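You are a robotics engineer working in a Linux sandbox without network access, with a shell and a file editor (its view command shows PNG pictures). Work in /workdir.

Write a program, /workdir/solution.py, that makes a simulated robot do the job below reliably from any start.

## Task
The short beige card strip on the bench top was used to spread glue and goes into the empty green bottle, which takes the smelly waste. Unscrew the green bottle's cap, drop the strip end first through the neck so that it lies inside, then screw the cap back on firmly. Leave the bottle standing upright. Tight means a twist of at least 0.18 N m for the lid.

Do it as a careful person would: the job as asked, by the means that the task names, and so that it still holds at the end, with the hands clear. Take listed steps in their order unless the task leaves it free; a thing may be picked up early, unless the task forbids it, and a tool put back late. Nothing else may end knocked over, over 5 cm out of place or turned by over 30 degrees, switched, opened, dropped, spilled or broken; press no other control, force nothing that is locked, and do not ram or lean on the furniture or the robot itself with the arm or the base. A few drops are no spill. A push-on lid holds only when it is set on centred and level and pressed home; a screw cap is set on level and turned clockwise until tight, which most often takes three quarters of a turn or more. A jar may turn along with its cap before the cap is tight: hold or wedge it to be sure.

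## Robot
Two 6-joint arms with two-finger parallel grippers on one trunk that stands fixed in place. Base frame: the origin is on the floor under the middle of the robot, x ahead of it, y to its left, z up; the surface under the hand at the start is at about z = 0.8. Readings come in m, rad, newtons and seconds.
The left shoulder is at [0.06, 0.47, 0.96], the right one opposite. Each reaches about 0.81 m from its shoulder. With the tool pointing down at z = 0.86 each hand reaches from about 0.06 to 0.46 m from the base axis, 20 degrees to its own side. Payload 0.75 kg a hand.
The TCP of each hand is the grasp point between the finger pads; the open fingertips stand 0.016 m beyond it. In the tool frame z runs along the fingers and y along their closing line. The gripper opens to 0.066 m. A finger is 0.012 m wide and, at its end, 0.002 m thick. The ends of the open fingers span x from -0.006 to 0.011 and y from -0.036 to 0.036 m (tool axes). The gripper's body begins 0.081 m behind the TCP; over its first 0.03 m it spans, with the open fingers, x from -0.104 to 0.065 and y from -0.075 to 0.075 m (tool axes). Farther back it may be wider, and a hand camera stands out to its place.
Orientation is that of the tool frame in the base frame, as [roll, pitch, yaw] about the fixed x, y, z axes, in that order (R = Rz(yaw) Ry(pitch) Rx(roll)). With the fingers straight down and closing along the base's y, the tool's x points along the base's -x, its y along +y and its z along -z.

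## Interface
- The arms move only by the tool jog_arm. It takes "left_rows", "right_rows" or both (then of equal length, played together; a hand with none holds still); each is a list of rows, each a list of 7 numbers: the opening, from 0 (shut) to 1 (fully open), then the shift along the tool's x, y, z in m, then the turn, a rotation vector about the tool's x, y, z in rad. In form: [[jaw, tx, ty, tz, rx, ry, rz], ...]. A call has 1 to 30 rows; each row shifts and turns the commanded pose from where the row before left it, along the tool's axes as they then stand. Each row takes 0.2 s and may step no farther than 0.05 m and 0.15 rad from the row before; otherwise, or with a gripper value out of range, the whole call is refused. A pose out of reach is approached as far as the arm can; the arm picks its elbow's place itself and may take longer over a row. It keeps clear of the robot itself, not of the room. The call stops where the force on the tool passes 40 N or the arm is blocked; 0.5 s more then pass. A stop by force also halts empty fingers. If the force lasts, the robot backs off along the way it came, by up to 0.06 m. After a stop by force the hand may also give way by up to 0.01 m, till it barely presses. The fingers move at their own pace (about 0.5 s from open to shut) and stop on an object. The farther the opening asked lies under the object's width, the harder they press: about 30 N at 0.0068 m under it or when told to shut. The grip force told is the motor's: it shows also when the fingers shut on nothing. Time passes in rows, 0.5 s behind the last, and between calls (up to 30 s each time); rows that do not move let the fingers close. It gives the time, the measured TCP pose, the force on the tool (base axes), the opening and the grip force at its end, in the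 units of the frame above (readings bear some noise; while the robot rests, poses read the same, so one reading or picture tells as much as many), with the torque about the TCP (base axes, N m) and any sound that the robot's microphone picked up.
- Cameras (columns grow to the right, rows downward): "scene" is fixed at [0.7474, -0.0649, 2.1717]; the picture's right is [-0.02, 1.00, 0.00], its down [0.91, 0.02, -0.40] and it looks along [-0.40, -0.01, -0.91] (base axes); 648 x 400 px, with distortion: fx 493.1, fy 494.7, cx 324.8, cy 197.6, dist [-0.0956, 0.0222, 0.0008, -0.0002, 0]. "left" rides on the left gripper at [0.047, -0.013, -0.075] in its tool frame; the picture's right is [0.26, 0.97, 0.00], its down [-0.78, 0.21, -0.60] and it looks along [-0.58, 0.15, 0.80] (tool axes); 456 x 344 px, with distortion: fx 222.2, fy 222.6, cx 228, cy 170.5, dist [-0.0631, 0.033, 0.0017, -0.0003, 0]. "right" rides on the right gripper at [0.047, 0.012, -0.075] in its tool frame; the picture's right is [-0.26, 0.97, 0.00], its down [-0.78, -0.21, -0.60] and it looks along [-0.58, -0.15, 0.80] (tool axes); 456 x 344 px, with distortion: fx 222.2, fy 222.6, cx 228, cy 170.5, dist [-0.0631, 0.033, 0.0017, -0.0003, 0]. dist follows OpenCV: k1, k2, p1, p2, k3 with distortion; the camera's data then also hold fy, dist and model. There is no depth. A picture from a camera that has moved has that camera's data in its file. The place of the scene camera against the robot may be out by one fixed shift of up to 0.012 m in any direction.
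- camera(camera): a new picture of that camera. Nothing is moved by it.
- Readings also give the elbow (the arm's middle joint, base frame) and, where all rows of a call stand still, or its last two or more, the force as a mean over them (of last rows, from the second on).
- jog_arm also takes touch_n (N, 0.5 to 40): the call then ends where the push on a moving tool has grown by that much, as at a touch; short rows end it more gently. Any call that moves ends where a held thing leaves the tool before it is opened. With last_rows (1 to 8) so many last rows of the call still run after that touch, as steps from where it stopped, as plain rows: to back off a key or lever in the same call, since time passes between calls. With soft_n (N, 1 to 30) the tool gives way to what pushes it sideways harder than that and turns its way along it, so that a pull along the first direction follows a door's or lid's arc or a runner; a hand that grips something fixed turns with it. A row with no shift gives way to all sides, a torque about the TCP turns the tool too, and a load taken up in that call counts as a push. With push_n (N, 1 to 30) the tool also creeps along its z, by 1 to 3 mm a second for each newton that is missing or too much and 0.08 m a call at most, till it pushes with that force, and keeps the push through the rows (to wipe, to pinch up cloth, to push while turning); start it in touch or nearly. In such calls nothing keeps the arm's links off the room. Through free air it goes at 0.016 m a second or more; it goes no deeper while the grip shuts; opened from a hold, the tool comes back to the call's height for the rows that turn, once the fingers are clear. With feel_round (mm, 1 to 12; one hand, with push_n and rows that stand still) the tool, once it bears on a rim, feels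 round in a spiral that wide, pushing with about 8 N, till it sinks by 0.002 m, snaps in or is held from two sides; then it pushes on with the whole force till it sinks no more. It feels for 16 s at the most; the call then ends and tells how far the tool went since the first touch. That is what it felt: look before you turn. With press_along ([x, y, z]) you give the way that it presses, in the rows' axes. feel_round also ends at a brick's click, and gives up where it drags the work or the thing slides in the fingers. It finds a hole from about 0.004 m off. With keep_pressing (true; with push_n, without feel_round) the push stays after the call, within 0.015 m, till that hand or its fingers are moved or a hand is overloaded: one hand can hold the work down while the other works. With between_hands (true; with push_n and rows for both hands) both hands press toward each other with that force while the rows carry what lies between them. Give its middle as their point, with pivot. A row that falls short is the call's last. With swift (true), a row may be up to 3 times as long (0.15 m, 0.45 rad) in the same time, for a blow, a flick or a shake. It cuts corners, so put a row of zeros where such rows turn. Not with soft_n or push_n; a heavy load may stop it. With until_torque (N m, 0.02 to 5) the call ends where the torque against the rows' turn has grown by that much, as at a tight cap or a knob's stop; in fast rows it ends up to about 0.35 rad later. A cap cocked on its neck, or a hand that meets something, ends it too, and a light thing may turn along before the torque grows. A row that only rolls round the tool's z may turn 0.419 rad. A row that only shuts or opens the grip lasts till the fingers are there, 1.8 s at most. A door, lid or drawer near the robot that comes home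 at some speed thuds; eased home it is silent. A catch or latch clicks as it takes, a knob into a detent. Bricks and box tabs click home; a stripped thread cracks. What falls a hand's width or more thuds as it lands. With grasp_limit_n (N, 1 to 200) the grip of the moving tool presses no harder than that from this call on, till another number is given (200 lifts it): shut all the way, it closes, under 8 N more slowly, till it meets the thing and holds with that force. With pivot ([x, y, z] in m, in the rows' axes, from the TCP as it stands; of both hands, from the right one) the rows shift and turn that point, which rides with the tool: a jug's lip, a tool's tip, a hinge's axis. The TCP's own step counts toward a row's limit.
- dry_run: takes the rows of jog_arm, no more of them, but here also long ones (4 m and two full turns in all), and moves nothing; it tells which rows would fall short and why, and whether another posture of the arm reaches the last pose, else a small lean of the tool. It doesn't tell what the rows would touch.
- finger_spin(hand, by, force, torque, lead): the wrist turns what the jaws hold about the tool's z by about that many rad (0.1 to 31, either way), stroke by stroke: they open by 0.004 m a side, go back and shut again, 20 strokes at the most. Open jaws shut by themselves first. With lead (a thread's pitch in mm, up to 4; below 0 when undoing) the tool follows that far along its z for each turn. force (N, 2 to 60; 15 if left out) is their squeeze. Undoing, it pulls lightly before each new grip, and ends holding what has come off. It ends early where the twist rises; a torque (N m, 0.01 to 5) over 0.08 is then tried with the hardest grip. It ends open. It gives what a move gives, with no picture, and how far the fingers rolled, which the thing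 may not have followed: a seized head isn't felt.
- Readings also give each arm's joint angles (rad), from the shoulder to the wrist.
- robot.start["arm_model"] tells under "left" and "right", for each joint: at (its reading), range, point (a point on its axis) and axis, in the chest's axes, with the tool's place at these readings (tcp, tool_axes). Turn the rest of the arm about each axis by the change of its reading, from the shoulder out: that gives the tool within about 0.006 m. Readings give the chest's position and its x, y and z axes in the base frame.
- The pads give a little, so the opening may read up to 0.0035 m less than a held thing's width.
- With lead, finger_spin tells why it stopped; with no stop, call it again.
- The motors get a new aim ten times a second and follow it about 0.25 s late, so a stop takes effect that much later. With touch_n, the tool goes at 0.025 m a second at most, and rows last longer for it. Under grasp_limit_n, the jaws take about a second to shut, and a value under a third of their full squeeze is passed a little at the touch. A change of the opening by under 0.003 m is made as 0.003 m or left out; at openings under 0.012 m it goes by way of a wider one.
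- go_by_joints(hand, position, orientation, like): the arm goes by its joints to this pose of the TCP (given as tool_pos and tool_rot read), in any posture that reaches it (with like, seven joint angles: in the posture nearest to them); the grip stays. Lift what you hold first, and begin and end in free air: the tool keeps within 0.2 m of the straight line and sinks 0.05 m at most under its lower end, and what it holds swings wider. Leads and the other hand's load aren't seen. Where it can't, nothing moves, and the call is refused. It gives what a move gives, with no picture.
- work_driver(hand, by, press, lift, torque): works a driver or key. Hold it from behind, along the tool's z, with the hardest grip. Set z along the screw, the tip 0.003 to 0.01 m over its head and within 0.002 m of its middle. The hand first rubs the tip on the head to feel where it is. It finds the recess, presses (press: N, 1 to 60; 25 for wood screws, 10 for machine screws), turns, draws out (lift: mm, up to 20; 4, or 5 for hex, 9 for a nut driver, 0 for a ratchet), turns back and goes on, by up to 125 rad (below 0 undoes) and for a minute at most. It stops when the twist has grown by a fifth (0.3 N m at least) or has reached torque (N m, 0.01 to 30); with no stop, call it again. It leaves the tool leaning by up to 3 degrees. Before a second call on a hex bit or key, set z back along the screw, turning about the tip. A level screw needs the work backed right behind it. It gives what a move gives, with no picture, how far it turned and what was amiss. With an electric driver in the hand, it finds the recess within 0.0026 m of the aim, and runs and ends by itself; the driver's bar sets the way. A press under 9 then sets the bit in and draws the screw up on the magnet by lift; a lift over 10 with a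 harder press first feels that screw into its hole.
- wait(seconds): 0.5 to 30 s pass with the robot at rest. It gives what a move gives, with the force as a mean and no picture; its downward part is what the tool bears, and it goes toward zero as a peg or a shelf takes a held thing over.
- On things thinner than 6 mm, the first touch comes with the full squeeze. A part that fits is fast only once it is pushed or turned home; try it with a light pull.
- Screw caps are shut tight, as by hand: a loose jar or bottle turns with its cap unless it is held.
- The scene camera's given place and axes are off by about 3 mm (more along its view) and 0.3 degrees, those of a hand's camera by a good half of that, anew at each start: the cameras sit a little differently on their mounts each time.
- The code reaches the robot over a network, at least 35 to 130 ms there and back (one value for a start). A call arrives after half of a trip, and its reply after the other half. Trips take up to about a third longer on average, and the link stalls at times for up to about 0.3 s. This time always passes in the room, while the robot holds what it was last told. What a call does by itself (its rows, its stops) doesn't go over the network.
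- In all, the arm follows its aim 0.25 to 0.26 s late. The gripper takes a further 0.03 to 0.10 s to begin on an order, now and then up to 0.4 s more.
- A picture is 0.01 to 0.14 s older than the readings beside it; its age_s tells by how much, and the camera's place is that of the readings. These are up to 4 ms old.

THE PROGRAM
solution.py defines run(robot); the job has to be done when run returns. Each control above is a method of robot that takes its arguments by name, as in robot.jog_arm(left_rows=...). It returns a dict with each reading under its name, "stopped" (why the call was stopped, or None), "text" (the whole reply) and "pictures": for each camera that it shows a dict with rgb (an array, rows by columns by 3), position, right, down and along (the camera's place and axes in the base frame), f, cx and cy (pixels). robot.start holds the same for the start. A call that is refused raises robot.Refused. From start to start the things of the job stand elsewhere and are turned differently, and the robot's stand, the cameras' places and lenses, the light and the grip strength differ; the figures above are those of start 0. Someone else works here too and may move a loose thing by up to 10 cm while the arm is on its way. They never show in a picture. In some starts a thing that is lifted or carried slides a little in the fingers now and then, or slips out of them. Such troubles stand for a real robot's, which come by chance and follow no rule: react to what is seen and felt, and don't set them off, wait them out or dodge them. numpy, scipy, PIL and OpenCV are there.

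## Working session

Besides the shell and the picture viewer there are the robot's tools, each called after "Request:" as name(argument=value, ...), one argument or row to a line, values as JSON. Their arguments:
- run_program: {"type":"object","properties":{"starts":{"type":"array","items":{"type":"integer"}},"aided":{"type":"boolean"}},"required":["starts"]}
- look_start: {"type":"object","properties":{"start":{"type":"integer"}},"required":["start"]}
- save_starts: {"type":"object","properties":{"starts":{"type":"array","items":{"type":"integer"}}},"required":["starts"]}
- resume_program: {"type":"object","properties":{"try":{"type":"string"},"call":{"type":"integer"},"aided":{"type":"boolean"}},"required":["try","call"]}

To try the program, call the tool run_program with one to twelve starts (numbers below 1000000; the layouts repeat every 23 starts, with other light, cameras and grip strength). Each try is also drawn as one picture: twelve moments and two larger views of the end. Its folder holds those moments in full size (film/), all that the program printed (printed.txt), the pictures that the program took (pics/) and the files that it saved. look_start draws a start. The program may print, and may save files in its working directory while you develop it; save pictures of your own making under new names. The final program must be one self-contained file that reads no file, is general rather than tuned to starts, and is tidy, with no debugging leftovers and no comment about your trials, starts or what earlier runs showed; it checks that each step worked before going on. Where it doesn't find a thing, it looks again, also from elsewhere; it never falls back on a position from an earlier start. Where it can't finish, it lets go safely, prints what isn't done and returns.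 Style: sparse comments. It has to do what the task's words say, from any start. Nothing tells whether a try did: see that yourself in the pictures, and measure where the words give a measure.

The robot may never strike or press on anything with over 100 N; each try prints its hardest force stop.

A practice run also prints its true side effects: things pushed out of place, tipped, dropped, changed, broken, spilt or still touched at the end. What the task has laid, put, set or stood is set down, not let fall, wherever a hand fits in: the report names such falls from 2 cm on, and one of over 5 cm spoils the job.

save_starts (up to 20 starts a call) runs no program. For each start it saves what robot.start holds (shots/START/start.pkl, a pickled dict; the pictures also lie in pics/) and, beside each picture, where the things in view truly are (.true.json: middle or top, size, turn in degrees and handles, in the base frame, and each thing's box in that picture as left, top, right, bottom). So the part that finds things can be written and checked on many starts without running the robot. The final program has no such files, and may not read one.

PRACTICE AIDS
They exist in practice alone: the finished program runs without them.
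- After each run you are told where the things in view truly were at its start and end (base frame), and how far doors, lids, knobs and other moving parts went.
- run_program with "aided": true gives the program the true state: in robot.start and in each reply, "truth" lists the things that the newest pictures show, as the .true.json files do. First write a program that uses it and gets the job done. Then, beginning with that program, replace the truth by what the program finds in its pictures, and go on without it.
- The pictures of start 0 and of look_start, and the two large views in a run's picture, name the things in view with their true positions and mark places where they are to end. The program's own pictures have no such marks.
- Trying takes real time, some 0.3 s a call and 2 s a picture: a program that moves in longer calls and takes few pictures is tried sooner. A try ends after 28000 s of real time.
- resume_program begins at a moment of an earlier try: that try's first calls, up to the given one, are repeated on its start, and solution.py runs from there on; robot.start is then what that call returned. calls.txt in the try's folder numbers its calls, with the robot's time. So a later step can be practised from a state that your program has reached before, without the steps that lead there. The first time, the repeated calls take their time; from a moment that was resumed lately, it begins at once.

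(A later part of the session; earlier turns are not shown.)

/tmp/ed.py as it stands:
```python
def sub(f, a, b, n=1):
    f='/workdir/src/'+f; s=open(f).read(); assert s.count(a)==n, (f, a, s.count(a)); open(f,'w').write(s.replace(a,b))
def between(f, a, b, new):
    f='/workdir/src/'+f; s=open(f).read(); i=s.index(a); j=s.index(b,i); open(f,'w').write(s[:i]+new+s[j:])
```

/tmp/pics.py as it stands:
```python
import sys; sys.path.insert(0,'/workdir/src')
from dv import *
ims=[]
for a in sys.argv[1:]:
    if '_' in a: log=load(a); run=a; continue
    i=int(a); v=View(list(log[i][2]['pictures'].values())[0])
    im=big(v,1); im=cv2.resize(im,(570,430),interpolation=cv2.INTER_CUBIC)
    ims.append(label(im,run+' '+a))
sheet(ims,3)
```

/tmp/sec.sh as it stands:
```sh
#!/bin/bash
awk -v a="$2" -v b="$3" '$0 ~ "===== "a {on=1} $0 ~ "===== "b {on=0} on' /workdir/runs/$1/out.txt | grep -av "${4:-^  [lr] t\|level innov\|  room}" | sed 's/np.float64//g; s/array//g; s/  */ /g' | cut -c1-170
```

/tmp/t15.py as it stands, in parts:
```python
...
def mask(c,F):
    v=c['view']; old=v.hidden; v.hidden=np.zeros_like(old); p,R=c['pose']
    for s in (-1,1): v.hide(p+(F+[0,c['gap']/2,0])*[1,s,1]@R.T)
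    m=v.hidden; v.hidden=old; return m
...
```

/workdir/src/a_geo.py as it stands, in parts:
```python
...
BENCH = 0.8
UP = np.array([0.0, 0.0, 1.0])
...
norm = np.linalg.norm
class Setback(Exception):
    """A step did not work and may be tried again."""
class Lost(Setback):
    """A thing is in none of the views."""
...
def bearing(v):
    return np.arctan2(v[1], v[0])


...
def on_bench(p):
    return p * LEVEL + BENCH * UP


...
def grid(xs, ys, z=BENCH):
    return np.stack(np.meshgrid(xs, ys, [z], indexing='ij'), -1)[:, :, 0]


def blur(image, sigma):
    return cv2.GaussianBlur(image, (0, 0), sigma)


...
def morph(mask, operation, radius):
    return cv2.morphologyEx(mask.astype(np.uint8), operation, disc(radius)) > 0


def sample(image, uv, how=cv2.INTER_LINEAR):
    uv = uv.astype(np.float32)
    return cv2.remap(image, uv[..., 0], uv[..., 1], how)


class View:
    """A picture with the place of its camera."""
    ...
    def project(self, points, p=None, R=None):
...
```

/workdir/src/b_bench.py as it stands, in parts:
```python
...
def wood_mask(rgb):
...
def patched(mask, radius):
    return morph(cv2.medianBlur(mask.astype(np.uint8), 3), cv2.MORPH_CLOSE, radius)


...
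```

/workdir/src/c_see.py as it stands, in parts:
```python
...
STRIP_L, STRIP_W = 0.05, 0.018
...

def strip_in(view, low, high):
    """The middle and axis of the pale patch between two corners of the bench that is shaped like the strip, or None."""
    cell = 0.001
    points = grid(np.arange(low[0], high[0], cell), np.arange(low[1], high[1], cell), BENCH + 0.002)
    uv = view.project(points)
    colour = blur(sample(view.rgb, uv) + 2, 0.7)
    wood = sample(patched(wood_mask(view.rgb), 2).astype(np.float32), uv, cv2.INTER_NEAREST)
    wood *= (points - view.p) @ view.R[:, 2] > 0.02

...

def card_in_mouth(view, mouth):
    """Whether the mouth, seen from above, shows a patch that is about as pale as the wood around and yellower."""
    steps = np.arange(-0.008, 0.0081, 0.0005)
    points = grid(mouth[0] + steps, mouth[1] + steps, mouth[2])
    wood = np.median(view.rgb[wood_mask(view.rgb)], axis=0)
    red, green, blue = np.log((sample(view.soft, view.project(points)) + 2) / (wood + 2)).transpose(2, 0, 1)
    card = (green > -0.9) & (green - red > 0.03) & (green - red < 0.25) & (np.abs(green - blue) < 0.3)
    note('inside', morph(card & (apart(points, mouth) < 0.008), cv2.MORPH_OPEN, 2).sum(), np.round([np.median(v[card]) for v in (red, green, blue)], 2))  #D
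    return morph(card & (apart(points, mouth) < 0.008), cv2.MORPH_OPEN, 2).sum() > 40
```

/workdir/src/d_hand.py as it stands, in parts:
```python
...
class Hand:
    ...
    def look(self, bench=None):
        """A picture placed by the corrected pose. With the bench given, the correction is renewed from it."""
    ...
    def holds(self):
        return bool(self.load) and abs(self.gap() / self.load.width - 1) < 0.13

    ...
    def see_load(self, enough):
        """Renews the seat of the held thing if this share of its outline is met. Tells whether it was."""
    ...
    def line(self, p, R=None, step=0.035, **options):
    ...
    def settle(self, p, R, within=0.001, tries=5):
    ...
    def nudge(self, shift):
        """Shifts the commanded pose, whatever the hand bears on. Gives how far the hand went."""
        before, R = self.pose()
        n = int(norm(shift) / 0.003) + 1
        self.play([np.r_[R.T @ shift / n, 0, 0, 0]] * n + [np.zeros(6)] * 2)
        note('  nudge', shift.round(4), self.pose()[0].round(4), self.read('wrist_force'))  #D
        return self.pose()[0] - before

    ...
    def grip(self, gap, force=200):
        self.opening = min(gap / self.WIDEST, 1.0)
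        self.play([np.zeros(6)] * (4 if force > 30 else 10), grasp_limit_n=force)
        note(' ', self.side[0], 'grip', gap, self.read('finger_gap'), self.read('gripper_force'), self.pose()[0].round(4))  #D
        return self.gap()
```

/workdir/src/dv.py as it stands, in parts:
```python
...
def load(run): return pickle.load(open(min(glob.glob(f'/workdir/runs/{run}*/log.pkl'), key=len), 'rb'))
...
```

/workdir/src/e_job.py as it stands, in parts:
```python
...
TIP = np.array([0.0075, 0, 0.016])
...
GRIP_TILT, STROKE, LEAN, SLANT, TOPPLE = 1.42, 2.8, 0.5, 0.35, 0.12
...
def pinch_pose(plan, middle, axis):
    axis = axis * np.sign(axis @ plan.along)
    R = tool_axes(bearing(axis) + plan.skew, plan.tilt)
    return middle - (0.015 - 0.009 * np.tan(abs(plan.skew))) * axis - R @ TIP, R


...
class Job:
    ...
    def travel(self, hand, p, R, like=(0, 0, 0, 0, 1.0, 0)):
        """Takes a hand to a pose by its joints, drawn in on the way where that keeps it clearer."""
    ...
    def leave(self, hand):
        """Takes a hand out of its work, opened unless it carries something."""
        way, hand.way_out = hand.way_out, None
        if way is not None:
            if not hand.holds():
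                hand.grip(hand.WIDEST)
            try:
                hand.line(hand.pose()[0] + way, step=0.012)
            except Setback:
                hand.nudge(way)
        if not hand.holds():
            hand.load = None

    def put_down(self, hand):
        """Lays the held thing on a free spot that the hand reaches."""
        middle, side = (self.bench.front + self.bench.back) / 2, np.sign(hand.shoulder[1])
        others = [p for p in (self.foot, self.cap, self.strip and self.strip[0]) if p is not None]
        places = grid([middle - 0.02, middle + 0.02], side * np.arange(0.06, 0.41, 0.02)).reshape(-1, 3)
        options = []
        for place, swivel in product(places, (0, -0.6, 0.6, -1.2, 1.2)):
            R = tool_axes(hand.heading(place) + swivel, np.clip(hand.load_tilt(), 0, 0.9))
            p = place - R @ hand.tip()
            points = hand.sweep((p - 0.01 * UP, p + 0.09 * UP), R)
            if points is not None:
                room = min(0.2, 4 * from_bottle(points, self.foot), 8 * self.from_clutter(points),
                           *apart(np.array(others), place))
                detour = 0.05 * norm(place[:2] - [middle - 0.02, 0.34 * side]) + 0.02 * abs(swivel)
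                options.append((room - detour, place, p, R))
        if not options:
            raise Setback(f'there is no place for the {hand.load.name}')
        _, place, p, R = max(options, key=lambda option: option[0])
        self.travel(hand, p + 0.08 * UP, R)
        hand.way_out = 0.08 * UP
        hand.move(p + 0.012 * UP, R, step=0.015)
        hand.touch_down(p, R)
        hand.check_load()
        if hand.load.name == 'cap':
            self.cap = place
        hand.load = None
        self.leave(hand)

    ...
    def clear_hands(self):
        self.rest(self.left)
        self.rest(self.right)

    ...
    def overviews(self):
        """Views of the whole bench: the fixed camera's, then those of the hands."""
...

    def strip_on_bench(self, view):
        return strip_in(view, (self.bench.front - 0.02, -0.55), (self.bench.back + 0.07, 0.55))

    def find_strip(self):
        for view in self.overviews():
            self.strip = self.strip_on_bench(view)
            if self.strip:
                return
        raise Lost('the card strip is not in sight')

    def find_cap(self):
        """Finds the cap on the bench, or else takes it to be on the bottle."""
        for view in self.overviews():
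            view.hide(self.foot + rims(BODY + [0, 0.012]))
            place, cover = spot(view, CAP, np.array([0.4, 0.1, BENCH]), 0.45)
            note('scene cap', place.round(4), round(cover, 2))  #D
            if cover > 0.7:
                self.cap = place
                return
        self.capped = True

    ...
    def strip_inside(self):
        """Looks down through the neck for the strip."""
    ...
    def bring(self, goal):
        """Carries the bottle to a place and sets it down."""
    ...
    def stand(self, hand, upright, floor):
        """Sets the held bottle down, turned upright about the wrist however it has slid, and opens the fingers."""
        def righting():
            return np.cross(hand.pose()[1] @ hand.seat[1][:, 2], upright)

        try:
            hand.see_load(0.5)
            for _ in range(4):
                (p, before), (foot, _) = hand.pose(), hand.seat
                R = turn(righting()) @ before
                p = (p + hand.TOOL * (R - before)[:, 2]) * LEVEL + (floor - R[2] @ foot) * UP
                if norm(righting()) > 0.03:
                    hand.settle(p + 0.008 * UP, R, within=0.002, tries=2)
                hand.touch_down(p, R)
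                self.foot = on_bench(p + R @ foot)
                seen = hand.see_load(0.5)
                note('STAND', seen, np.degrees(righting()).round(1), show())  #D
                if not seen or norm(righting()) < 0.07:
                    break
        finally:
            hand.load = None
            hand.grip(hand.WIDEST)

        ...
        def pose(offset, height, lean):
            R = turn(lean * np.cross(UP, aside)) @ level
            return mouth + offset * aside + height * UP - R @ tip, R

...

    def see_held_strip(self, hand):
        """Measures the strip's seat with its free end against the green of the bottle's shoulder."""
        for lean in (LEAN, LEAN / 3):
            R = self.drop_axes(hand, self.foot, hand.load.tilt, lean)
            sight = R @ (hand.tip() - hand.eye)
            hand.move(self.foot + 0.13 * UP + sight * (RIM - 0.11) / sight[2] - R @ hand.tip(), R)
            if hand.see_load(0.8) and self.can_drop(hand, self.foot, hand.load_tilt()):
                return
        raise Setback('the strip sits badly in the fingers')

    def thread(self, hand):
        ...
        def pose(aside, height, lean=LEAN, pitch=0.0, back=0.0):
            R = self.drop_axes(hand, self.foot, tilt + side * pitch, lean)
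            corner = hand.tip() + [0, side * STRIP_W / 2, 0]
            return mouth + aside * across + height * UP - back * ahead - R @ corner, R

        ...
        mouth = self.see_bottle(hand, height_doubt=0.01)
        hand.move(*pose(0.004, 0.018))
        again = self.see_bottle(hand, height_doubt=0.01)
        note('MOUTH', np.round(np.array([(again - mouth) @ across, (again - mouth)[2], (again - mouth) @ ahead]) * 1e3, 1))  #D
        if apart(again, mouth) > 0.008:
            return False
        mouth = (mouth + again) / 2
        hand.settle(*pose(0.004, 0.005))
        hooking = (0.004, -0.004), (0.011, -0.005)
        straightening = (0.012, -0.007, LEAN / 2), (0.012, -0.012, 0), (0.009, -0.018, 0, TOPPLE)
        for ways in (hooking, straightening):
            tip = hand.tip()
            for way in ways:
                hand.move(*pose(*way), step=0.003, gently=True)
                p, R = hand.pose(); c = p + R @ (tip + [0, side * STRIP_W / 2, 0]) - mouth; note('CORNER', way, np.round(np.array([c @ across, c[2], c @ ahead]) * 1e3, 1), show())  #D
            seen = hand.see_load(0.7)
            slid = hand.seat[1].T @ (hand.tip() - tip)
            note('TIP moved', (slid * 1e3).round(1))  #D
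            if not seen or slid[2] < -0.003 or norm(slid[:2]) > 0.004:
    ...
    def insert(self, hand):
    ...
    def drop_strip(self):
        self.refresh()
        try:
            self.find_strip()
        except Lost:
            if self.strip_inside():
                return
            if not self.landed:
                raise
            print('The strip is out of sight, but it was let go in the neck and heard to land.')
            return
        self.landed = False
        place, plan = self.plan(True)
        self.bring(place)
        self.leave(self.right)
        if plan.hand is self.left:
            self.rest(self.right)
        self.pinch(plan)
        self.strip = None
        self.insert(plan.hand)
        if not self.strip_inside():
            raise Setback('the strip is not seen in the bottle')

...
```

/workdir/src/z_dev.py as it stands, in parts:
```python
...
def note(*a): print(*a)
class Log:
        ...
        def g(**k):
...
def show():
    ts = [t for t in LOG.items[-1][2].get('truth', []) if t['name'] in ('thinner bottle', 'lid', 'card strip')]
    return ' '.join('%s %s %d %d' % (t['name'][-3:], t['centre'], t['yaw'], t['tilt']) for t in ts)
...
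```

```bash
cd /workdir; /tmp/sec.sh 046_start500012 'drop_strip 0' 'screw_on' 'level innov\|  room\|nudge' | cut -c1-165 | head -130
```

```text
===== drop_strip 0
 #65 pic scene tle [0.32, 0.135, 0.901] 56 0 rip [0.461, -0.115, 0.801] -105 0 lid [0.366, 0.332, 0.808] -126 0
strip [((0.0), ([ 0.4628, -0.1071, 0.8 ]), 75)]
plan 1.0 ('right', ([0.25, 0.97, 0. ]), (-0.3), 0.66) [0.323 0.143 0.8 ] [0.323 0.143 0.8 ]
 r grip 0.04 0.04 0.1 [ 0.2669 -0.4527 1.1291]
 r t141 [ 0.3352 -0.2215 1.046 ] err [-1.3 -0.6 -4. ] [-0.2 0.5 0.3] F [-6.9 -8.1 -3.4] gap 0.04 q [ 0.7 -0. 1.7 -0. 1.4 -0. ]
 #68 pic right tle [0.32, 0.135, 0.901] 56 0 rip [0.461, -0.115, 0.801] -105 0 lid [0.366, 0.332, 0.808] -126 0
strip [((0.1), ([ 0.4627, -0.1069, 0.8 ]), 74)]
 r t147 [ 0.4433 -0.1464 0.8848] err [2.5 1.3 3.1] [ 0.2 0.3 -0.3] F [2.6 1.6 6.6] gap 0.04 q [ 0.6 0.3 1.9 0.7 0.4 -1. ]
 #70 pic right tle [0.32, 0.135, 0.901] 56 0 rip [0.461, -0.115, 0.801] -105 0 lid [0.366, 0.332, 0.808] -126 0
strip [((0.0), ([ 0.4625, -0.1064, 0.8 ]), 75)]
 r t150 [ 0.4483 -0.131 0.85 ] err [-2.6 1. -3.1] [0. 0.1 0.1] F [-9.2 -7.2 5.4] gap 0.04 q [ 0.6 0.4 1.9 0.8 0.3 -1.1]
 r t152 [ 0.4516 -0.1317 0.8546] err [0.7 0.2 1.5] [ 0. -0.3 0.3] F [ 0.8 2.5 -6.6] gap 0.04 q [ 0.6 0.4 1.9 0.8 0.3 -1.1]
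 #73 pic right tle [0.32, 0.135, 0.901] 56 0 rip [0.461, -0.115, 0.801] -105 0 lid [0.366, 0.332, 0.808] -126 0
strip [((0.0), ([ 0.4627, -0.1068, 0.8 ]), 76)]
 r t153 [ 0.4562 -0.1222 0.8268] err [-1.4 -0.3 -2.5] [-0.2 0.4 -0.3] F [-8.6 -8.4 5. ] gap 0.04 q [ 0.6 0.5 1.9 0.9 0.3 -1.2]
 r t154 [ 0.4587 -0.1216 0.8295] err [1.1 0.3 0.2] [0.3 0.1 0.3] F [-1.9 0. -7.7] gap 0.04 q [ 0.6 0.5 1.9 0.9 0.3 -1.2]
 r t156 [ 0.4574 -0.1226 0.8307] err [-0.3 -0.7 1.5] [ 0. -0.3 -0.2] F [12.6 7.7 -7.5] gap 0.04 q [ 0.6 0.5 1.9 0.9 0.3 -1.2]
 r t157 [ 0.457 -0.1211 0.8199] err [-0.6 0.8 -0.3] [0.1 0.1 0.2] F [-9.7 -6.7 6.2] gap 0.04 q [ 0.6 0.5 1.9 1. 0.3 -1.3]
 r grip 0 0.0176 6.1 [ 0.4605 -0.1211 0.8166]
 r t170 [ 0.4596 -0.1208 0.839 ] err [-0.9 0.3 2.5] [ 0.2 -0.3 0. ] F [ 4.9 4.9 -8.3] gap 0.0176 q [ 0.6 0.5 1.9 0.9 0.3 -1.2]
 r t173 [ 0.4581 -0.1234 0.9171] err [-1.4 -2.6 -1.9] [-0.5 0.6 -0.2] F [-1.7 -2.6 -8.5] gap 0.0176 q [ 0.6 0.3 1.8 0.5 0.5 -0.8]
 r t181 [0.2325 0.0537 1.0739] err [ 2.3 -1.6 0.9] [ 0.6 -0.1 -0.1] F [ 1.6 6.8 -3.9] gap 0.0176 q [ 1.5 0.3 1.5 -1. 1. -2.4]
 #88 pic right tle [0.32, 0.135, 0.901] 56 0 rip [0.245, 0.056, 1.061] 142 90 lid [0.366, 0.332, 0.808] -126 0
bottle [0.342 0.1567 0.8 ] 0.77 [0.3223 0.1432 0.8017] [0.3229 0.1417 1.0047] [0.4 0.2 0. ] [0.37 0.95] 164
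 r t186 [0.2428 0.1375 1.0531] err [-0.2 1.8 -6. ] [-0.5 0.1 0.3] F [ -1.3 -22.7 -5.8] gap 0.0176 q [ 1.5 0.6 1. -0.9 1. -2.5]
 #90 pic right tle [0.32, 0.135, 0.901] 56 0 rip [0.257, 0.139, 1.041] 141 89 lid [0.366, 0.332, 0.808] -126 0
held strip [1.5 2.1 1.5] [-3.5 -1. 0. ] 0.94 0.93 9
 r t189 [0.2518 0.085 1.0594] err [-1.3 -0. 2.1] [ 0. -0.1 -0.2] F [ 0.7 21.1 1.9] gap 0.0176 q [ 1.5 0.4 1.4 -1. 0.9 -2.4]
 #92 pic right tle [0.32, 0.135, 0.901] 56 0 rip [0.266, 0.086, 1.047] 144 91 lid [0.366, 0.332, 0.808] -126 0
bottle [0.3435 0.1538 0.8 ] 0.4 [0.3228 0.142 0.8023] [0.3221 0.1414 1.0053] [ 0.2 -0.2 0. ] [0.27 0.94] 105
 r t190 [0.2955 0.1377 1.062 ] err [ 0.2 -1.8 -0.5] [-0.3 0.1 0.2] F [ -3.9 -23.9 -5.9] gap 0.0176 q [ 1.4 0.6 1. -0.9 0.9 -2.6]
 #94 pic right tle [0.32, 0.135, 0.901] 56 0 rip [0.31, 0.139, 1.05] 143 90 lid [0.366, 0.332, 0.808] -126 0
bottle [0.3532 0.139 0.8 ] 0.43 [0.3232 0.1434 0.8017] [0.3233 0.1415 1.0047] [ 0.5 0. -0. ] [0.39 0.78] 68
MOUTH [-0.9 -0.6 0.8]
 r t192 [0.2976 0.1398 1.0513] err [1.8 0.2 2. ] [ 0.2 -0.1 -0.2] F [0.5 5.4 6.7] gap 0.0176 q [ 1.4 0.6 1. -0.9 0.9 -2.6]
 r t193 [0.2946 0.1382 1.0508] err [-1.2 -1.4 1.5] [ 0.1 0.1 -0.1] F [ 4.8 26.4 2.8] gap 0.0176 q [ 1.4 0.6 1. -0.9 0.9 -2.6]
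 r t195 [0.2954 0.1397 1.0459] err [-0.4 0.2 -3.3] [-0.2 0.1 -0.3] F [ -5.5 -21.3 -4.3] gap 0.0176 q [ 1.4 0.6 1. -0.9 0.9 -2.6]
 r t196 [0.2952 0.1407 1.0521] err [-0.6 1.1 2.8] [0.2 0.1 0.2] F [-0.8 1.3 -6.9] gap 0.0176 q [ 1.4 0.6 1. -0.9 0.9 -2.6]
 r t197 [0.296 0.1396 1.0503] err [0.2 0.1 1. ] [0.1 0.2 0.2] F [ 4.2 28.2 2.9] gap 0.0176 q [ 1.4 0.6 1. -0.9 0.9 -2.6]
 r t200 [0.2974 0.14 1.0382] err [ 1.5 0.4 -2. ] [-0.1 -0.4 -0.3] F [2.1 5.5 5.1] gap 0.0176 q [ 1.4 0.6 1. -0.9 0.9 -2.5]
CORNER (0.004, -0.004) [ 2.7 -5.9 1.3] tle [0.32, 0.135, 0.901] 56 0 rip [0.312, 0.141, 1.026] 143 91 lid [0.366, 0.332, 0.808] -126 0
 r t202 [0.2913 0.1435 1.0397] err [ 1. -0.4 0.5] [-0.2 0.3 0. ] F [ -2.8 -21.2 -3.4] gap 0.0176 q [ 1.4 0.6 1. -0.9 0.9 -2.6]
CORNER (0.011, -0.005) [10. -4.7 0.1] tle [0.319, 0.136, 0.902] 56 1 rip [0.306, 0.145, 1.027] 143 90 lid [0.366, 0.332, 0.808] -126 0
 #102 pic right tle [0.319, 0.136, 0.902] 56 1 rip [0.306, 0.145, 1.027] 143 90 lid [0.366, 0.332, 0.808] -126 0
held strip [1.9 1.7 2. ] [-4. -1.1 -0. ] 0.87 0.87 7
TIP moved [ 0.3 -0. 0.5]
 r t208 [0.2962 0.1374 1.0432] err [-1.1 -0.6 2.8] [ 0.5 -0.2 -0.3] F [ 4.8 24.9 3.3] gap 0.0176 q [ 1.4 0.5 1.1 -0.8 0.8 -2.5]
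CORNER (0.012, -0.007, 0.25) [12.5 -4.1 -0.8] tle [0.32, 0.136, 0.902] 56 0 rip [0.308, 0.141, 1.03] 145 91 lid [0.366, 0.332, 0.808] -126 0
 r t212 [0.3052 0.1318 1.0421] err [-0.6 0.3 6.5] [ 0.5 -0.3 0.5] F [ 4.1 20.6 4.1] gap 0.0176 q [ 1.3 0.5 1.2 -0.5 0.6 -2.5]
CORNER (0.012, -0.012, 0) [12.9 -5.3 0.2] tle [0.32, 0.136, 0.902] 56 0 rip [0.313, 0.138, 1.028] 141 90 lid [0.366, 0.332, 0.808] -126 0
SOUND heard: thud
STOP stopped in row 13 (right hand): the held thing left the tool; the commanded pose is now the measured one
 r t216 [0.3048 0.125 1.029 ] err [-0.3 -0.8 1.8] [-0. -0.1 -0.2] F [ 0.3 -1.4 -2.2] gap 0.0 q [ 1.3 0.4 1.4 -0.9 0.4 -2.2]
Setback in drop_strip: stopped in row 13 (right hand): the held thing left the tool; the commanded pose is now the measured one
===== drop_strip 1
 r grip 0.066 0.0659 0.1 [0.3052 0.125 1.0292]
 r t220 [0.2925 0.1063 1.0995] err [-0.6 -2.8 10.3] [ 1. 0.1 -0. ] F [ 0.4 -1.4 -9.6] gap 0.0659 q [ 1.3 0.3 1.3 -0.7 0.6 -2.3]
 r t230 [ 0.2682 -0.4499 1.1322] err [-1.8 0.1 2.2] [ 0.7 -0.9 0.3] F [9.6 1.4 7.3] gap 0.0659 q [ 0.1 -0.5 1.8 -0. 1.8 0.1]
 #110 pic scene tle [0.32, 0.136, 0.901] 56 0 rip [0.409, 0.181, 0.801] 120 180 lid [0.366, 0.332, 0.808] -126 0
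scene bottle [0.329 0.1498 0.8 ] 1.0
 #111 pic scene tle [0.32, 0.136, 0.901] 56 0 rip [0.409, 0.181, 0.801] 120 180 lid [0.366, 0.332, 0.808] -126 0
strip [((12.2), ([0.4153, 0.1828, 0.8 ]), 114)]
 l t235 [0.4068 0.3615 1.0924] err [ 2.8 -2.1 -7.6] [-0.1 1.2 -0.3] F [-13.1 5. -8.8] gap 0.0659 q [-0.3 0. 1.4 0. 1.7 0. ]
 #113 pic left tle [0.32, 0.136, 0.901] 56 0 rip [0.409, 0.181, 0.801] 120 180 lid [0.366, 0.332, 0.808] -126 0
strip [((0.0), ([0.4099, 0.189 , 0.8 ]), 120)]
plan 5.4 ('left', ([ 0.5 , -0.87, -0. ]), (-0.3), 0.66) [0.329 0.15 0.8 ] [0.329 0.15 0.8 ]
 l grip 0.04 0.04 0.1 [0.4092 0.3614 1.0927]
 l t244 [0.2747 0.2973 1.05 ] err [-2.7 1.9 -0. ] [ 0.2 -0. 0.1] F [ 9.5 -7.5 5.7] gap 0.04 q [-0.7 -0.3 1.9 0.1 1.4 -0. ]
 #116 pic left tle [0.32, 0.136, 0.901] 56 0 rip [0.409, 0.181, 0.801] 120 180 lid [0.366, 0.332, 0.808] -126 0
strip [((0.0), ([0.4103, 0.1898, 0.8 ]), 120)]
 l t250 [0.3519 0.2089 1.1744] err [ 3.4 0.7 -5.5] [ 0.5 0.3 -0.1] F [-9.1 5.1 -7.1] gap 0.04 q [-0.6 -0.3 1.7 -0.4 1. 0.9]
 l t252 [0.3986 0.2273 0.8866] err [ 2.1 -6.7 4.9] [-0.4 -0.3 0.1] F [ 2. -0.4 5.6] gap 0.04 q [-0.4 0.2 2.1 -0.9 0.6 1.7]
 #119 pic left tle [0.32, 0.136, 0.901] 56 0 rip [0.409, 0.181, 0.801] 120 180 lid [0.366, 0.332, 0.808] -126 0
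strip [((0.0), ([0.4112, 0.1903, 0.8 ]), 120)]
 l t255 [0.4008 0.2167 0.8512] err [-0.8 0. -1.9] [-0. 0.1 -0. ] F [-10. 6.4 2.7] gap 0.04 q [-0.4 0.3 2.1 -1. 0.6 1.9]
 #121 pic left tle [0.32, 0.136, 0.901] 56 0 rip [0.409, 0.181, 0.801] 120 180 lid [0.366, 0.332, 0.808] -126 0
strip [((0.0), ([0.4117, 0.1903, 0.8 ]), 120)]
 l t257 [0.4041 0.2042 0.8292] err [-0.6 -0.5 -0. ] [ 0.2 0.4 -0.1] F [-9.3 6.9 5.8] gap 0.04 q [-0.5 0.4 2.1 -1.1 0.5 1.9]
 l t258 [0.4043 0.2065 0.8218] err [-0.4 1.9 1.6] [ 0.1 -0.2 0.1] F [ 4. -1.1 4.9] gap 0.04 q [-0.5 0.4 2.1 -1.2 0.5 2. ]
 l grip 0 0.0176 4.9 [0.4031 0.2072 0.8195]
 l t270 [0.4036 0.2073 0.8406] err [0.4 0.1 1.1] [-0.1 -0.4 -0.2] F [-1.3 0.1 -9.6] gap 0.0176 q [-0.5 0.3 2.1 -1.1 0.5 1.9]
 l t273 [0.4038 0.2079 0.9209] err [0.2 0.7 0.3] [ 0.3 -0.1 0. ] F [-0.4 -0.2 -9.7] gap 0.0176 q [-0.5 0.1 2. -0.8 0.7 1.5]
SOUND heard: thud
STOP stopped in row 6 (left hand): the held thing left the tool; the commanded pose is now the measured one
 l t276 [0.4454 0.1891 1.0599] err [ 45.2 -20.5 -291.5] [16.2 32.7 0. ] F [3.3 0.2 2.5] gap 0.0 q [-0.5 -0. 1.9 -0.8 0.7 1.5]
Setback in drop_strip: stopped in row 6 (left hand): the held thing left the tool; the commanded pose is now the measured one
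===== drop_strip 2
 l t280 [0.2665 0.4498 1.1329] err [-3.5 -0.2 2.9] [-0.8 -1.1 0.1] F [ 1.7 0.2 -7.6] gap 0.0 q [-0.1 -0.5 1.8 0. 1.8 -0.1]
 #133 pic scene tle [0.32, 0.136, 0.901] 56 0 rip [0.488, 0.169, 0.809] -1 90 lid [0.366, 0.332, 0.808] -126 0
scene bottle [0.3292 0.1498 0.8 ] 1.0
 #134 pic scene tle [0.32, 0.136, 0.901] 56 0 rip [0.488, 0.169, 0.809] -1 90 lid [0.366, 0.332, 0.808] -126 0
strip []
 l t285 [0.4036 0.3634 1.0976] err [-0.4 -0.2 -2.4] [ 0.4 0.6 -0. ] F [-12.7 4.8 -6.2] gap 0.0 q [-0.3 0. 1.4 0. 1.7 0. ]
 #136 pic left tle [0.32, 0.136, 0.901] 56 0 rip [0.488, 0.169, 0.809] -1 90 lid [0.366, 0.332, 0.808] -126 0
strip []
 l t291 [0.3125 0.2121 1.1008] err [1.6 0.3 0.8] [-0.4 -0.1 0.1] F [-9.1 11.1 -8.7] gap 0.0 q [-0.8 0. 1.4 0. 1.7 0. ]
 #138 pic left tle [0.32, 0.136, 0.901] 56 0 rip [0.488, 0.169, 0.809] -1 90 lid [0.366, 0.332, 0.808] -126 0
strip []
 l t298 [0.1923 0.1351 1.0996] err [ 1.7 0.7 -0.4] [ 0.4 -0.2 -0.2] F [-3. 9. -5.8] gap 0.0 q [-1.2 0. 1.4 0. 1.7 0. ]
 #140 pic left tle [0.32, 0.136, 0.901] 56 0 rip [0.488, 0.169, 0.809] -1 90 lid [0.366, 0.332, 0.808] -126 0
strip []
 l t306 [0.2661 0.4498 1.1297] err [-3.9 -0.2 -0.3] [-0.5 -0.3 -0. ] F [ 9.7 -3.5 7.9] gap 0.0 q [-0.2 -0.5 1.8 0. 1.8 -0.1]
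 r t309 [ 0.4087 -0.3623 1.0967] err [ 4.7 1.3 -3.3] [-0.5 0.8 0.3] F [-14.2 -5.1 -7.4] gap 0.0659 q [ 0.3 0. 1.4 -0. 1.7 -0. ]
 #143 pic right tle [0.32, 0.136, 0.901] 56 0 rip [0.488, 0.169, 0.809] -1 90 lid [0.366, 0.332, 0.808] -126 0
strip []
 r t315 [ 0.3085 -0.2126 1.1011] err [-2.4 -0.9 1.1] [ 0.5 -0.5 0. ] F [10.8 8.5 5.7] gap 0.0659 q [ 0.8 -0. 1.5 -0. 1.7 -0. ]
 #145 pic right tle [0.32, 0.136, 0.901] 56 0 rip [0.488, 0.169, 0.809] -1 90 lid [0.366, 0.332, 0.808] -126 0
strip []
 r t322 [ 0.192 -0.1348 1.0988] err [ 1.5 -0.4 -1.2] [-0.4 0.4 0.1] F [ -3.1 -10.2 -7.6] gap 0.0659 q [ 1.2 -0. 1.4 -0. 1.7 -0. ]
 #147 pic right tle [0.32, 0.136, 0.901] 56 0 rip [0.488, 0.169, 0.809] -1 90 lid [0.366, 0.332, 0.808] -126 0
strip []
 r t331 [ 0.2673 -0.4496 1.131 ] err [-2.7 0.4 1. ] [-0.2 -0.6 -0.1] F [9.1 1.7 6.1] gap 0.0659 q [ 0.1 -0.5 1.8 -0. 1.8 0.1]
 l t341 [0.3136 0.1631 1.0883] err [ 1.4 1.2 -3.2] [ 0.3 0.4 -0.1] F [0.6 3.1 0.5] gap 0.0 q [-1.1 -0.3 2. 0.5 0.8 2.6]
 #151 pic left tle [0.32, 0.136, 0.901] 56 0 rip [0.488, 0.169, 0.809] -1 90 lid [0.366, 0.332, 0.808] -126 0
bottle [0.2 0.0209 0.8 ] 0.0 [0.2 0.0209 0.8 ] [0.2 0.0209 1.003 ] [0. 0. 0.] [0. 0.] False
Setback in drop_strip: the bottle is not where it was
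===== drop_strip 3
 l grip 0.066 0.0659 0.0 [0.3147 0.1641 1.0866]
 l t349 [0.3137 0.1643 1.1288] err [-1. 0.2 2.2] [-0.7 0.3 0.2] F [ 1. -0.5 -8.3] gap 0.0659 q [-1.1 -0.3 1.8 0.4 0.9 2.6]
 l t359 [0.271 0.4477 1.1318] err [ 1. -2.3 1.8] [ 0.2 -0.5 0.1] F [ 1.5 -0.8 -7.4] gap 0.0659 q [-0.2 -0.5 1.8 0.1 1.8 -0.1]
 #156 pic scene tle [0.32, 0.136, 0.901] 56 0 rip [0.488, 0.169, 0.809] -1 90 lid [0.366, 0.332, 0.808] -126 0
scene bottle [0.3292 0.1498 0.8 ] 1.0
 #157 pic scene tle [0.32, 0.136, 0.901] 56 0 rip [0.488, 0.169, 0.809] -1 90 lid [0.366, 0.332, 0.808] -126 0
strip []
 l t363 [0.4048 0.365 1.0966] err [ 0.7 1.4 -3.4] [0.1 0.6 0. ] F [-8.7 3.1 -4. ] gap 0.0659 q [-0.3 0. 1.4 0. 1.7 0. ]
 #159 pic left tle [0.32, 0.136, 0.901] 56 0 rip [0.488, 0.169, 0.809] -1 90 lid [0.366, 0.332, 0.808] -126 0
strip []
 l t370 [0.309 0.2121 1.1 ] err [-1.9 0.3 0. ] [0.1 0.1 0.1] F [-4.4 5.4 -2.7] gap 0.0659 q [-0.8 0. 1.4 0. 1.7 0. ]
 #161 pic left tle [0.32, 0.136, 0.901] 56 0 rip [0.488, 0.169, 0.809] -1 90 lid [0.366, 0.332, 0.808] -126 0
```

```bash
cd /workdir; python3 /tmp/pics.py 046_start500012 134 136 138 140 143 145; cat > /tmp/t44.py <<'E'
import sys,glob,re,numpy as np
rows=[]
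for f in sorted(sum([glob.glob('/workdir/runs/%s_*/out.txt'%a) for a in sys.argv[1:]],[])):
    cur=[]
    for l in open(f,errors='ignore'):
        m=re.match(r'CORNER \(([^)]*)\) \[([^\]]*)\] tle \[([^\]]*)\] \S+ (\S+) rip \[([^\]]*)\]',l)
        if m:
            w=eval('('+m[1]+')'); c=np.array(m[2].split(),float); b=eval(m[3]); s=eval(m[5]); lean=w[2] if len(w)>2 else 0.5
            z=(s[2]-1.003)*1e3-25*np.cos(lean)-9*np.sin(lean)
            if w[0]==0.004: cur=[]; rows.append((f[14:-8],cur))
            cur.append((c[1],z,int(m[4])))
for n,c in rows: print(n,' | '.join('%5.1f %5.1f %d'%x for x in c))
for k in range(5):
    a=np.array([c[k] for n,c in rows if len(c)>k]); print(k,a.mean(0).round(1),a.std(0).round(1),a.min(0).round(1),a.max(0).round(1))
E
python3 /tmp/t44.py 039 040 044 046 | tail -22
```

```text
040_start116  -3.1  -3.3 0 |  -6.3  -6.3 1 |  -5.9  -5.4 1 | -12.2 -12.0 0 | -17.9 -18.0 0
040_start117  -4.2  -4.3 0 |  -2.6  -2.3 1 |  -9.8  -9.4 1 | -11.0 -11.0 0 | -17.5 -18.0 0
044_start112  -3.2  -7.3 0 |  -4.6  -8.3 1 |  -9.5 -11.4 2 | -13.1 -15.0 0 | -14.5 -16.0 0
044_start116  -3.6  -2.3 0 |  -7.6  -6.3 2 |  -6.9  -7.4 1 |  -9.5 -11.0 1 | -17.5 -19.0 0
044_start118  -3.7  -1.3 0 |  -6.7  -4.3 1 |  -5.4  -4.4 1 | -11.1 -10.0 1 | -17.9 -18.0 0
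044_start119  -1.2  -6.3 0 |  -3.7  -8.3 1 |  -6.3 -10.4 1 | -16.4 -22.0 1 | -17.9 -23.0 0
044_start120  -1.6  -4.3 0 |  -5.3  -8.3 1 |  -8.8 -12.4 1 | -13.0 -16.0 1 | -16.4 -19.0 0
044_start121  -5.2  -2.3 0 |  -5.8  -3.3 1 |  -8.5  -4.4 1 | -10.3  -6.0 0 | -19.6 -15.0 0
044_start122  -7.4  -7.3 0 |  -6.0  -5.3 0 |  -4.9  -3.4 1 | -13.1 -11.0 0 | -16.4 -15.0 0
044_start123  -3.9  -3.3 0 |  -5.4  -4.3 1 |  -6.4  -4.4 1 | -11.7 -10.0 0 | -20.1 -18.0 0
044_start124  -5.3  -3.3 0 |  -5.7  -4.3 1 |  -5.5  -3.4 1 | -11.1  -9.0 1 | -18.8 -17.0 0
044_start125  -4.1  -1.3 0 |  -6.1  -2.3 1 |  -5.3  -3.4 1 | -12.7 -11.0 0 | -17.6 -16.0 0
044_start126  -7.4  -8.3 0 |  -0.6  -1.3 0 |  -7.3  -8.4 1 | -11.9 -13.0 1 | -18.0 -19.0 0
044_start127   1.2   0.7 0 |  -3.2  -4.3 1 |  -8.7  -8.4 1 | -11.1 -11.0 0 | -17.7 -19.0 0
046_start500002  -2.3  -0.3 0 |  -6.2  -3.3 1 |  -8.5  -6.4 1 | -11.5  -9.0 1 | -18.5 -16.0 0
046_start500008  -5.2  -4.3 0 |  -5.5  -4.3 1 |  -7.0  -7.4 1 | -12.8 -13.0 1 | -17.7 -18.0 0
046_start500012  -5.9  -3.3 0 |  -4.7  -2.3 1 |  -4.1   0.6 0 |  -5.3   0.0 0
0 [-3.9 -4.3  0. ] [1.8 2.2 0. ] [-7.4 -8.3  0. ] [1.2 0.7 0. ]
1 [-5.2 -5.5  1. ] [1.5 2.  0.4] [-7.8 -8.3  0. ] [-0.6 -1.3  2. ]
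2 [-6.4 -6.6  1. ] [1.6 2.7 0.3] [ -9.9 -12.4   0. ] [-3.1  0.6  2. ]
3 [-11.8 -11.9   0.5] [1.5 3.2 0.5] [-16.4 -22.    0. ] [-5.3  0.   1. ]
4 [-17.9 -18.3   0. ] [1.1 1.7 0.2] [-20.1 -23.    0. ] [-14.5 -15.    1. ]
```

View /tmp/m.png

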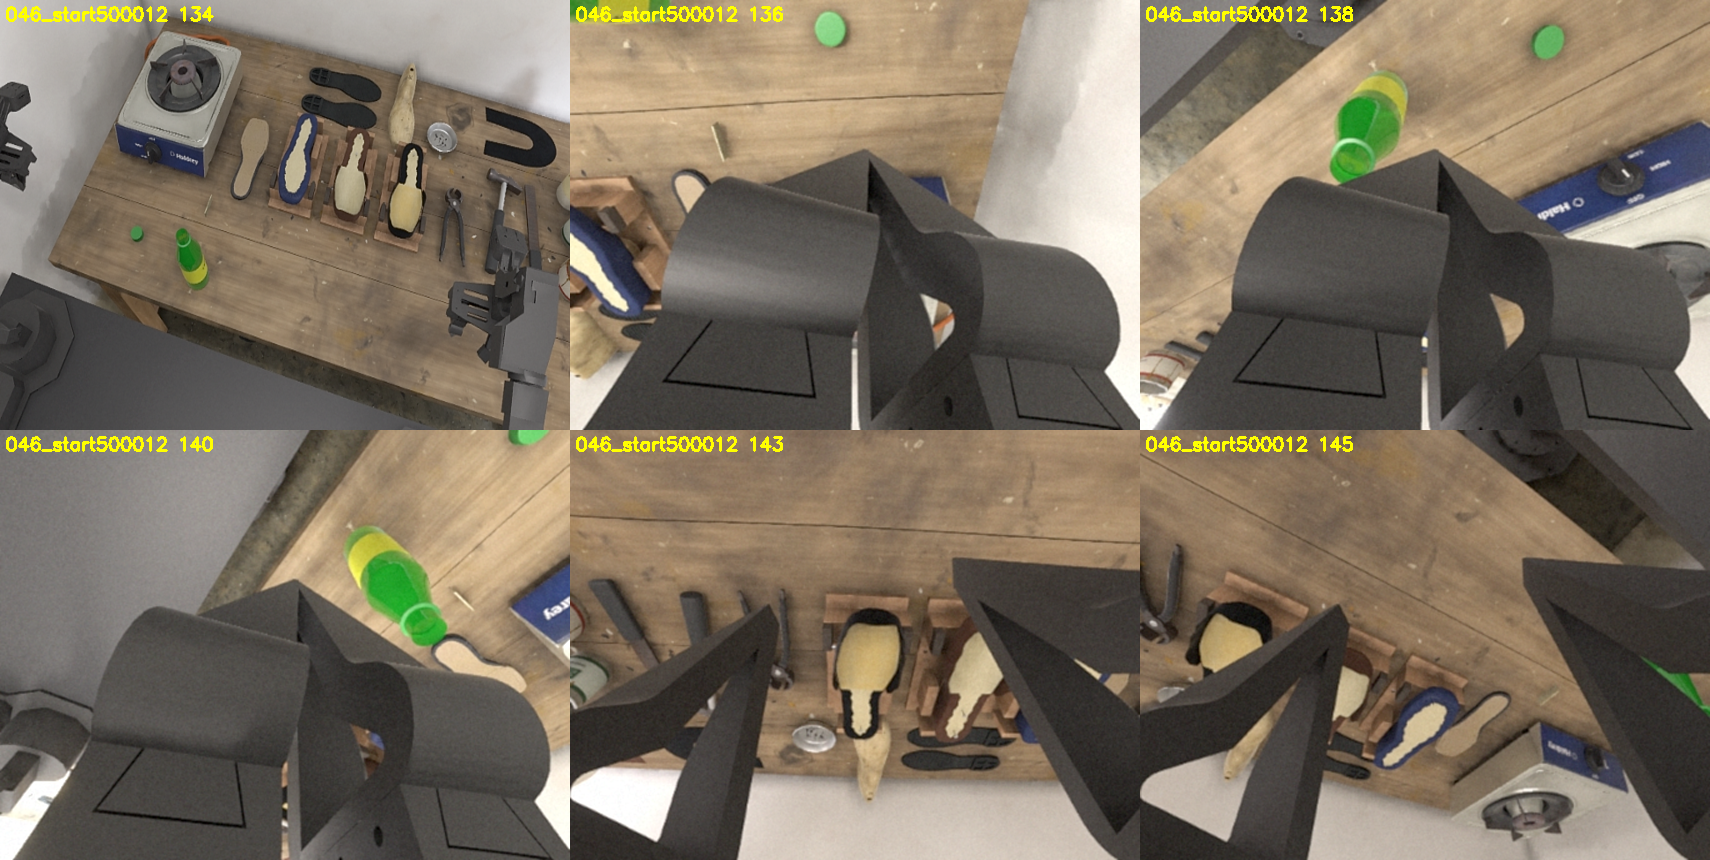

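```bash
cd /workdir; cat > /tmp/t45.py <<'E'
import sys; sys.path.insert(0,'/workdir/src')
from dv import *
log=load('046_start500012'); top=[];mid=[];bot=[]
for i in (134,136,140,145,159,161,163):
    v=View(list(log[i][2]['pictures'].values())[0]); c=np.array([0.488,0.169,0.809])
    pts=grid(np.arange(-.09,.09,.001)+c[0],np.arange(-.09,.09,.001)+c[1],0.809); col=sample(v.rgb,v.project(pts))
    f=np.log(blur(col,1.5)+2); w=np.median(f.reshape(-1,3),0); f-=w
    top.append(col[...,::-1].astype(np.uint8)); g=lambda a:cv2.cvtColor(np.clip(a*255,0,255).astype(np.uint8),cv2.COLOR_GRAY2BGR)
    mid.append(g((f[...,1]-f[...,0])/0.15)); bot.append(g(f[...,1]/0.6+0.5))
im=np.vstack([np.hstack(r) for r in (top,mid,bot)]); cv2.imwrite('/tmp/m.png',cv2.resize(im,None,fx=1.3,fy=1.3))
E
python3 /tmp/t45.py
```

```text
(no output)
```

View /tmp/m.png

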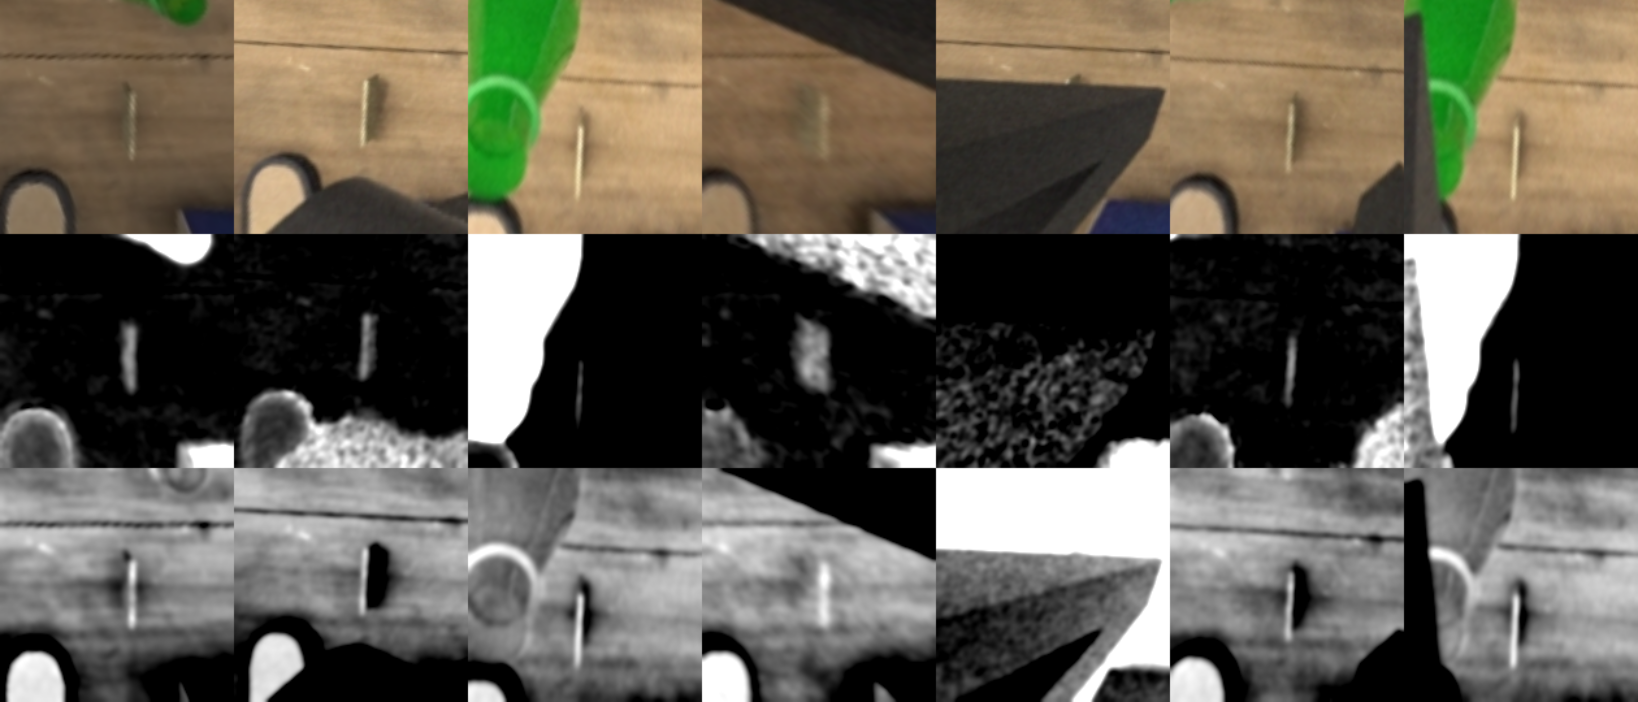

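```bash
cd /workdir/src; cat > /tmp/e3.py <<'E'
import sys; sys.path.insert(0,'/tmp')
from ed import *
f='c_see.py'
between(f,'def strip_in(view, low, high):','def card_in_mouth','''def against_wood(view, low, high, height):
    """The picture laid flat in cells of a millimetre: points, colours, wood, and log colours over the wood's around."""
    points = grid(np.arange(low[0], high[0], 0.001), np.arange(low[1], high[1], 0.001), BENCH + height)
    uv = view.project(points)
    colour = blur(sample(view.rgb, uv) + 2, 0.7)
    wood = sample(patched(wood_mask(view.rgb), 2).astype(np.float32), uv, cv2.INTER_NEAREST)
    wood *= (points - view.p) @ view.R[:, 2] > 0.02

    def widely(image):
        small = cv2.resize(image, None, fx=0.125, fy=0.125, interpolation=cv2.INTER_AREA)
        return cv2.resize(blur(small, 4), image.shape[1::-1])

    share = widely(wood) + 1e-5
    contrast = np.log(colour / (widely(colour * wood[..., None]) / share[..., None] + 1e-3))
    return points, colour, wood, contrast.transpose(2, 0, 1) * (share > 0.05)


def patches(mask, least, most):
    """The mask's parts with so many cells, each with a margin and with the ring beyond that."""
    count, label, stats, _ = cv2.connectedComponentsWithStats(mask.astype(np.uint8))
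    for k in range(1, count):
        if least < stats[k, 4] < most:
            near = morph(label == k, cv2.MORPH_DILATE, 3)
            yield label == k, near, morph(label == k, cv2.MORPH_DILATE, 8) & ~near


def extent(points):
    """The length, width and place (middle and axis) of a patch."""
    spread, axes = np.linalg.eigh(np.cov(points[:, :2].T))
    return *np.sqrt(12 * spread[::-1]), (on_bench(points.mean(0)), np.r_[axes[:, 1], 0])


def strip_in(view, low, high):
    """The place of the pale patch between two corners of the bench that is shaped like the strip, or None."""
    points, colour, wood, (red, green, blue) = against_wood(view, low, high, 0.002)
    pale = morph((green > 0.25) & (blue > 0.15) & (green > red) & (red > 0.1), cv2.MORPH_OPEN, 2)
    outside = np.pad(colour[1:-1, 1:-1].max(2) < 3, 1, constant_values=True)
    found = []
    for core, near, around in patches(pale, 400, 2000):
        halfway = (np.median(colour[core, 1]) + np.median(colour[around, 1])) / 2
        patch = points[morph(near & (colour[..., 1] > halfway), cv2.MORPH_OPEN, 1)]
        if len(patch) < 100 or outside[near].any():
            continue
        length, width, place = extent(patch)
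        misfit = [(length - STRIP_L) / 0.005, (width - STRIP_W) / 0.003,
                  (1 - len(patch) * 1e-6 / (length * width)) / 0.06, (1 - wood[around].mean()) / 0.3]
        found.append((norm(misfit) ** 2, place))
    note('strip', [(round(a, 1), b.round(4), round(np.degrees(bearing(c)))) for a, (b, c) in sorted(found, key=lambda f: f[0])[:2]])  #D
    misfit, place = min(found, key=lambda f: f[0], default=(np.inf, None))
    return place if misfit < 3 else None


def upright_strip_in(view, low, high):
    """The place of a streak of the card's hue amid the wood, as the strip shows when it stands on an edge, or None."""
    points, _, wood, (red, green, _) = against_wood(view, low, high, STRIP_W / 2)
    hue = blur(green - red, 1.5)
    for core, _, around in patches(hue > 0.035, 120, 1500):
        length, _, place = extent(points[core])
        note('streak', core.sum(), round(length, 3), round(hue[core].max(), 3), round(wood[around].mean(), 2), place[0].round(3), round(np.degrees(bearing(place[1]))))  #D
        if 0.028 < length < 0.07 and hue[core].max() < 0.2 and wood[around].mean() > 0.95:
            return place
    return None


''')
f='e_job.py'
between(f,'    def strip_on_bench(self, view):','    def find_cap','''    def find_strip(self, finder=strip_in):
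        for view in self.overviews():
            self.strip = finder(view, (self.bench.front - 0.02, -0.55), (self.bench.back + 0.07, 0.55))
            if self.strip:
                return
        raise Lost('the card strip is not in sight')

''')
sub(f,'''    def see_held_strip(self, hand):''','''    def tip_over(self):
        """Finds the strip standing on an edge, and lays it flat by shutting the fingers from one side of it."""
        self.find_strip(upright_strip_in)
        place, plan = self.plan(True)
        self.bring(place)
        self.clear_hands()
        hand, (_, R) = plan.hand, pinch_pose(plan, *self.strip)
        p = self.strip[0] + 0.009 * UP + 0.017 * R[:, 1] - R @ TIP
        self.travel(hand, p + 0.09 * UP, R)
        hand.way_out = 0.08 * UP
        hand.look(self.bench)
        hand.settle(p + 0.025 * UP, R, within=0.002)
        hand.settle(p, R, within=0.002)
        hand.grip(0, 6)

    def see_held_strip(self, hand):''')
between(f,'''            if self.strip_inside():
                return
            if not self.landed:''','''        self.landed = False
        place''','''            if self.strip_inside():
                return
            if self.landed:
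                print('The strip is out of sight, but it was let go in the neck and heard to land.')
                return
            self.tip_over()
            raise Setback('the strip stood on an edge')
''')
sub(f,'''        hooking = (0.004, -0.004), (0.011, -0.005)
        straightening = (0.012, -0.007, LEAN / 2), (0.012, -0.012, 0), (0.009, -0.018, 0, TOPPLE)
''','''        hooking = (0.004, -0.004), (0.0105, -0.007)
        straightening = (0.0115, -0.01, LEAN / 2), (0.012, -0.014, 0), (0.009, -0.019, 0, TOPPLE)
''')
sub(f,'''show())  #D
            seen = hand.see_load(0.7)
''','''show())  #D
                if hand.pose()[0][2] > pose(*way)[0][2] + 0.005:
                    return False
            seen = hand.see_load(0.7)
''')
between(f,'''        way, hand.way_out = hand.way_out, None''','''    def put_down''','''        way, hand.way_out = hand.way_out, None
        if not hand.holds() and (hand.load or way is not None):
            hand.load = None
            hand.grip(hand.WIDEST)
        if way is not None:
            try:
                hand.line(hand.pose()[0] + way, step=0.012)
            except Setback:
                hand.nudge(way)

''')
E
python3 /tmp/e3.py; grep -n "hand.load\b" e_job.py | head -40
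```

```text
94:        if not hand.holds() and (hand.load or way is not None):
95:            hand.load = None
119:            raise Setback(f'there is no place for the {hand.load.name}')
126:        if hand.load.name == 'cap':
128:        hand.load = None
133:        if hand.load:
335:        hand.settle(mouth + (0.012 * UP - R @ hand.tip() if hand.load else 0.03 * UP), R)
395:            hand.load = None
472:                self.capped, hand.load = True, None
538:        if not hand.load:
560:            R = self.drop_axes(hand, self.foot, hand.load.tilt, lean)
605:        R = self.drop_axes(hand, self.foot, hand.load.tilt, LEAN)
606:        ahead = unit(self.drop_axes(hand, self.foot, hand.load.tilt)[:, 2] * LEVEL)
614:                self.landed, hand.load = 'thud' in str(self.robot.readings.get('heard')), None
```

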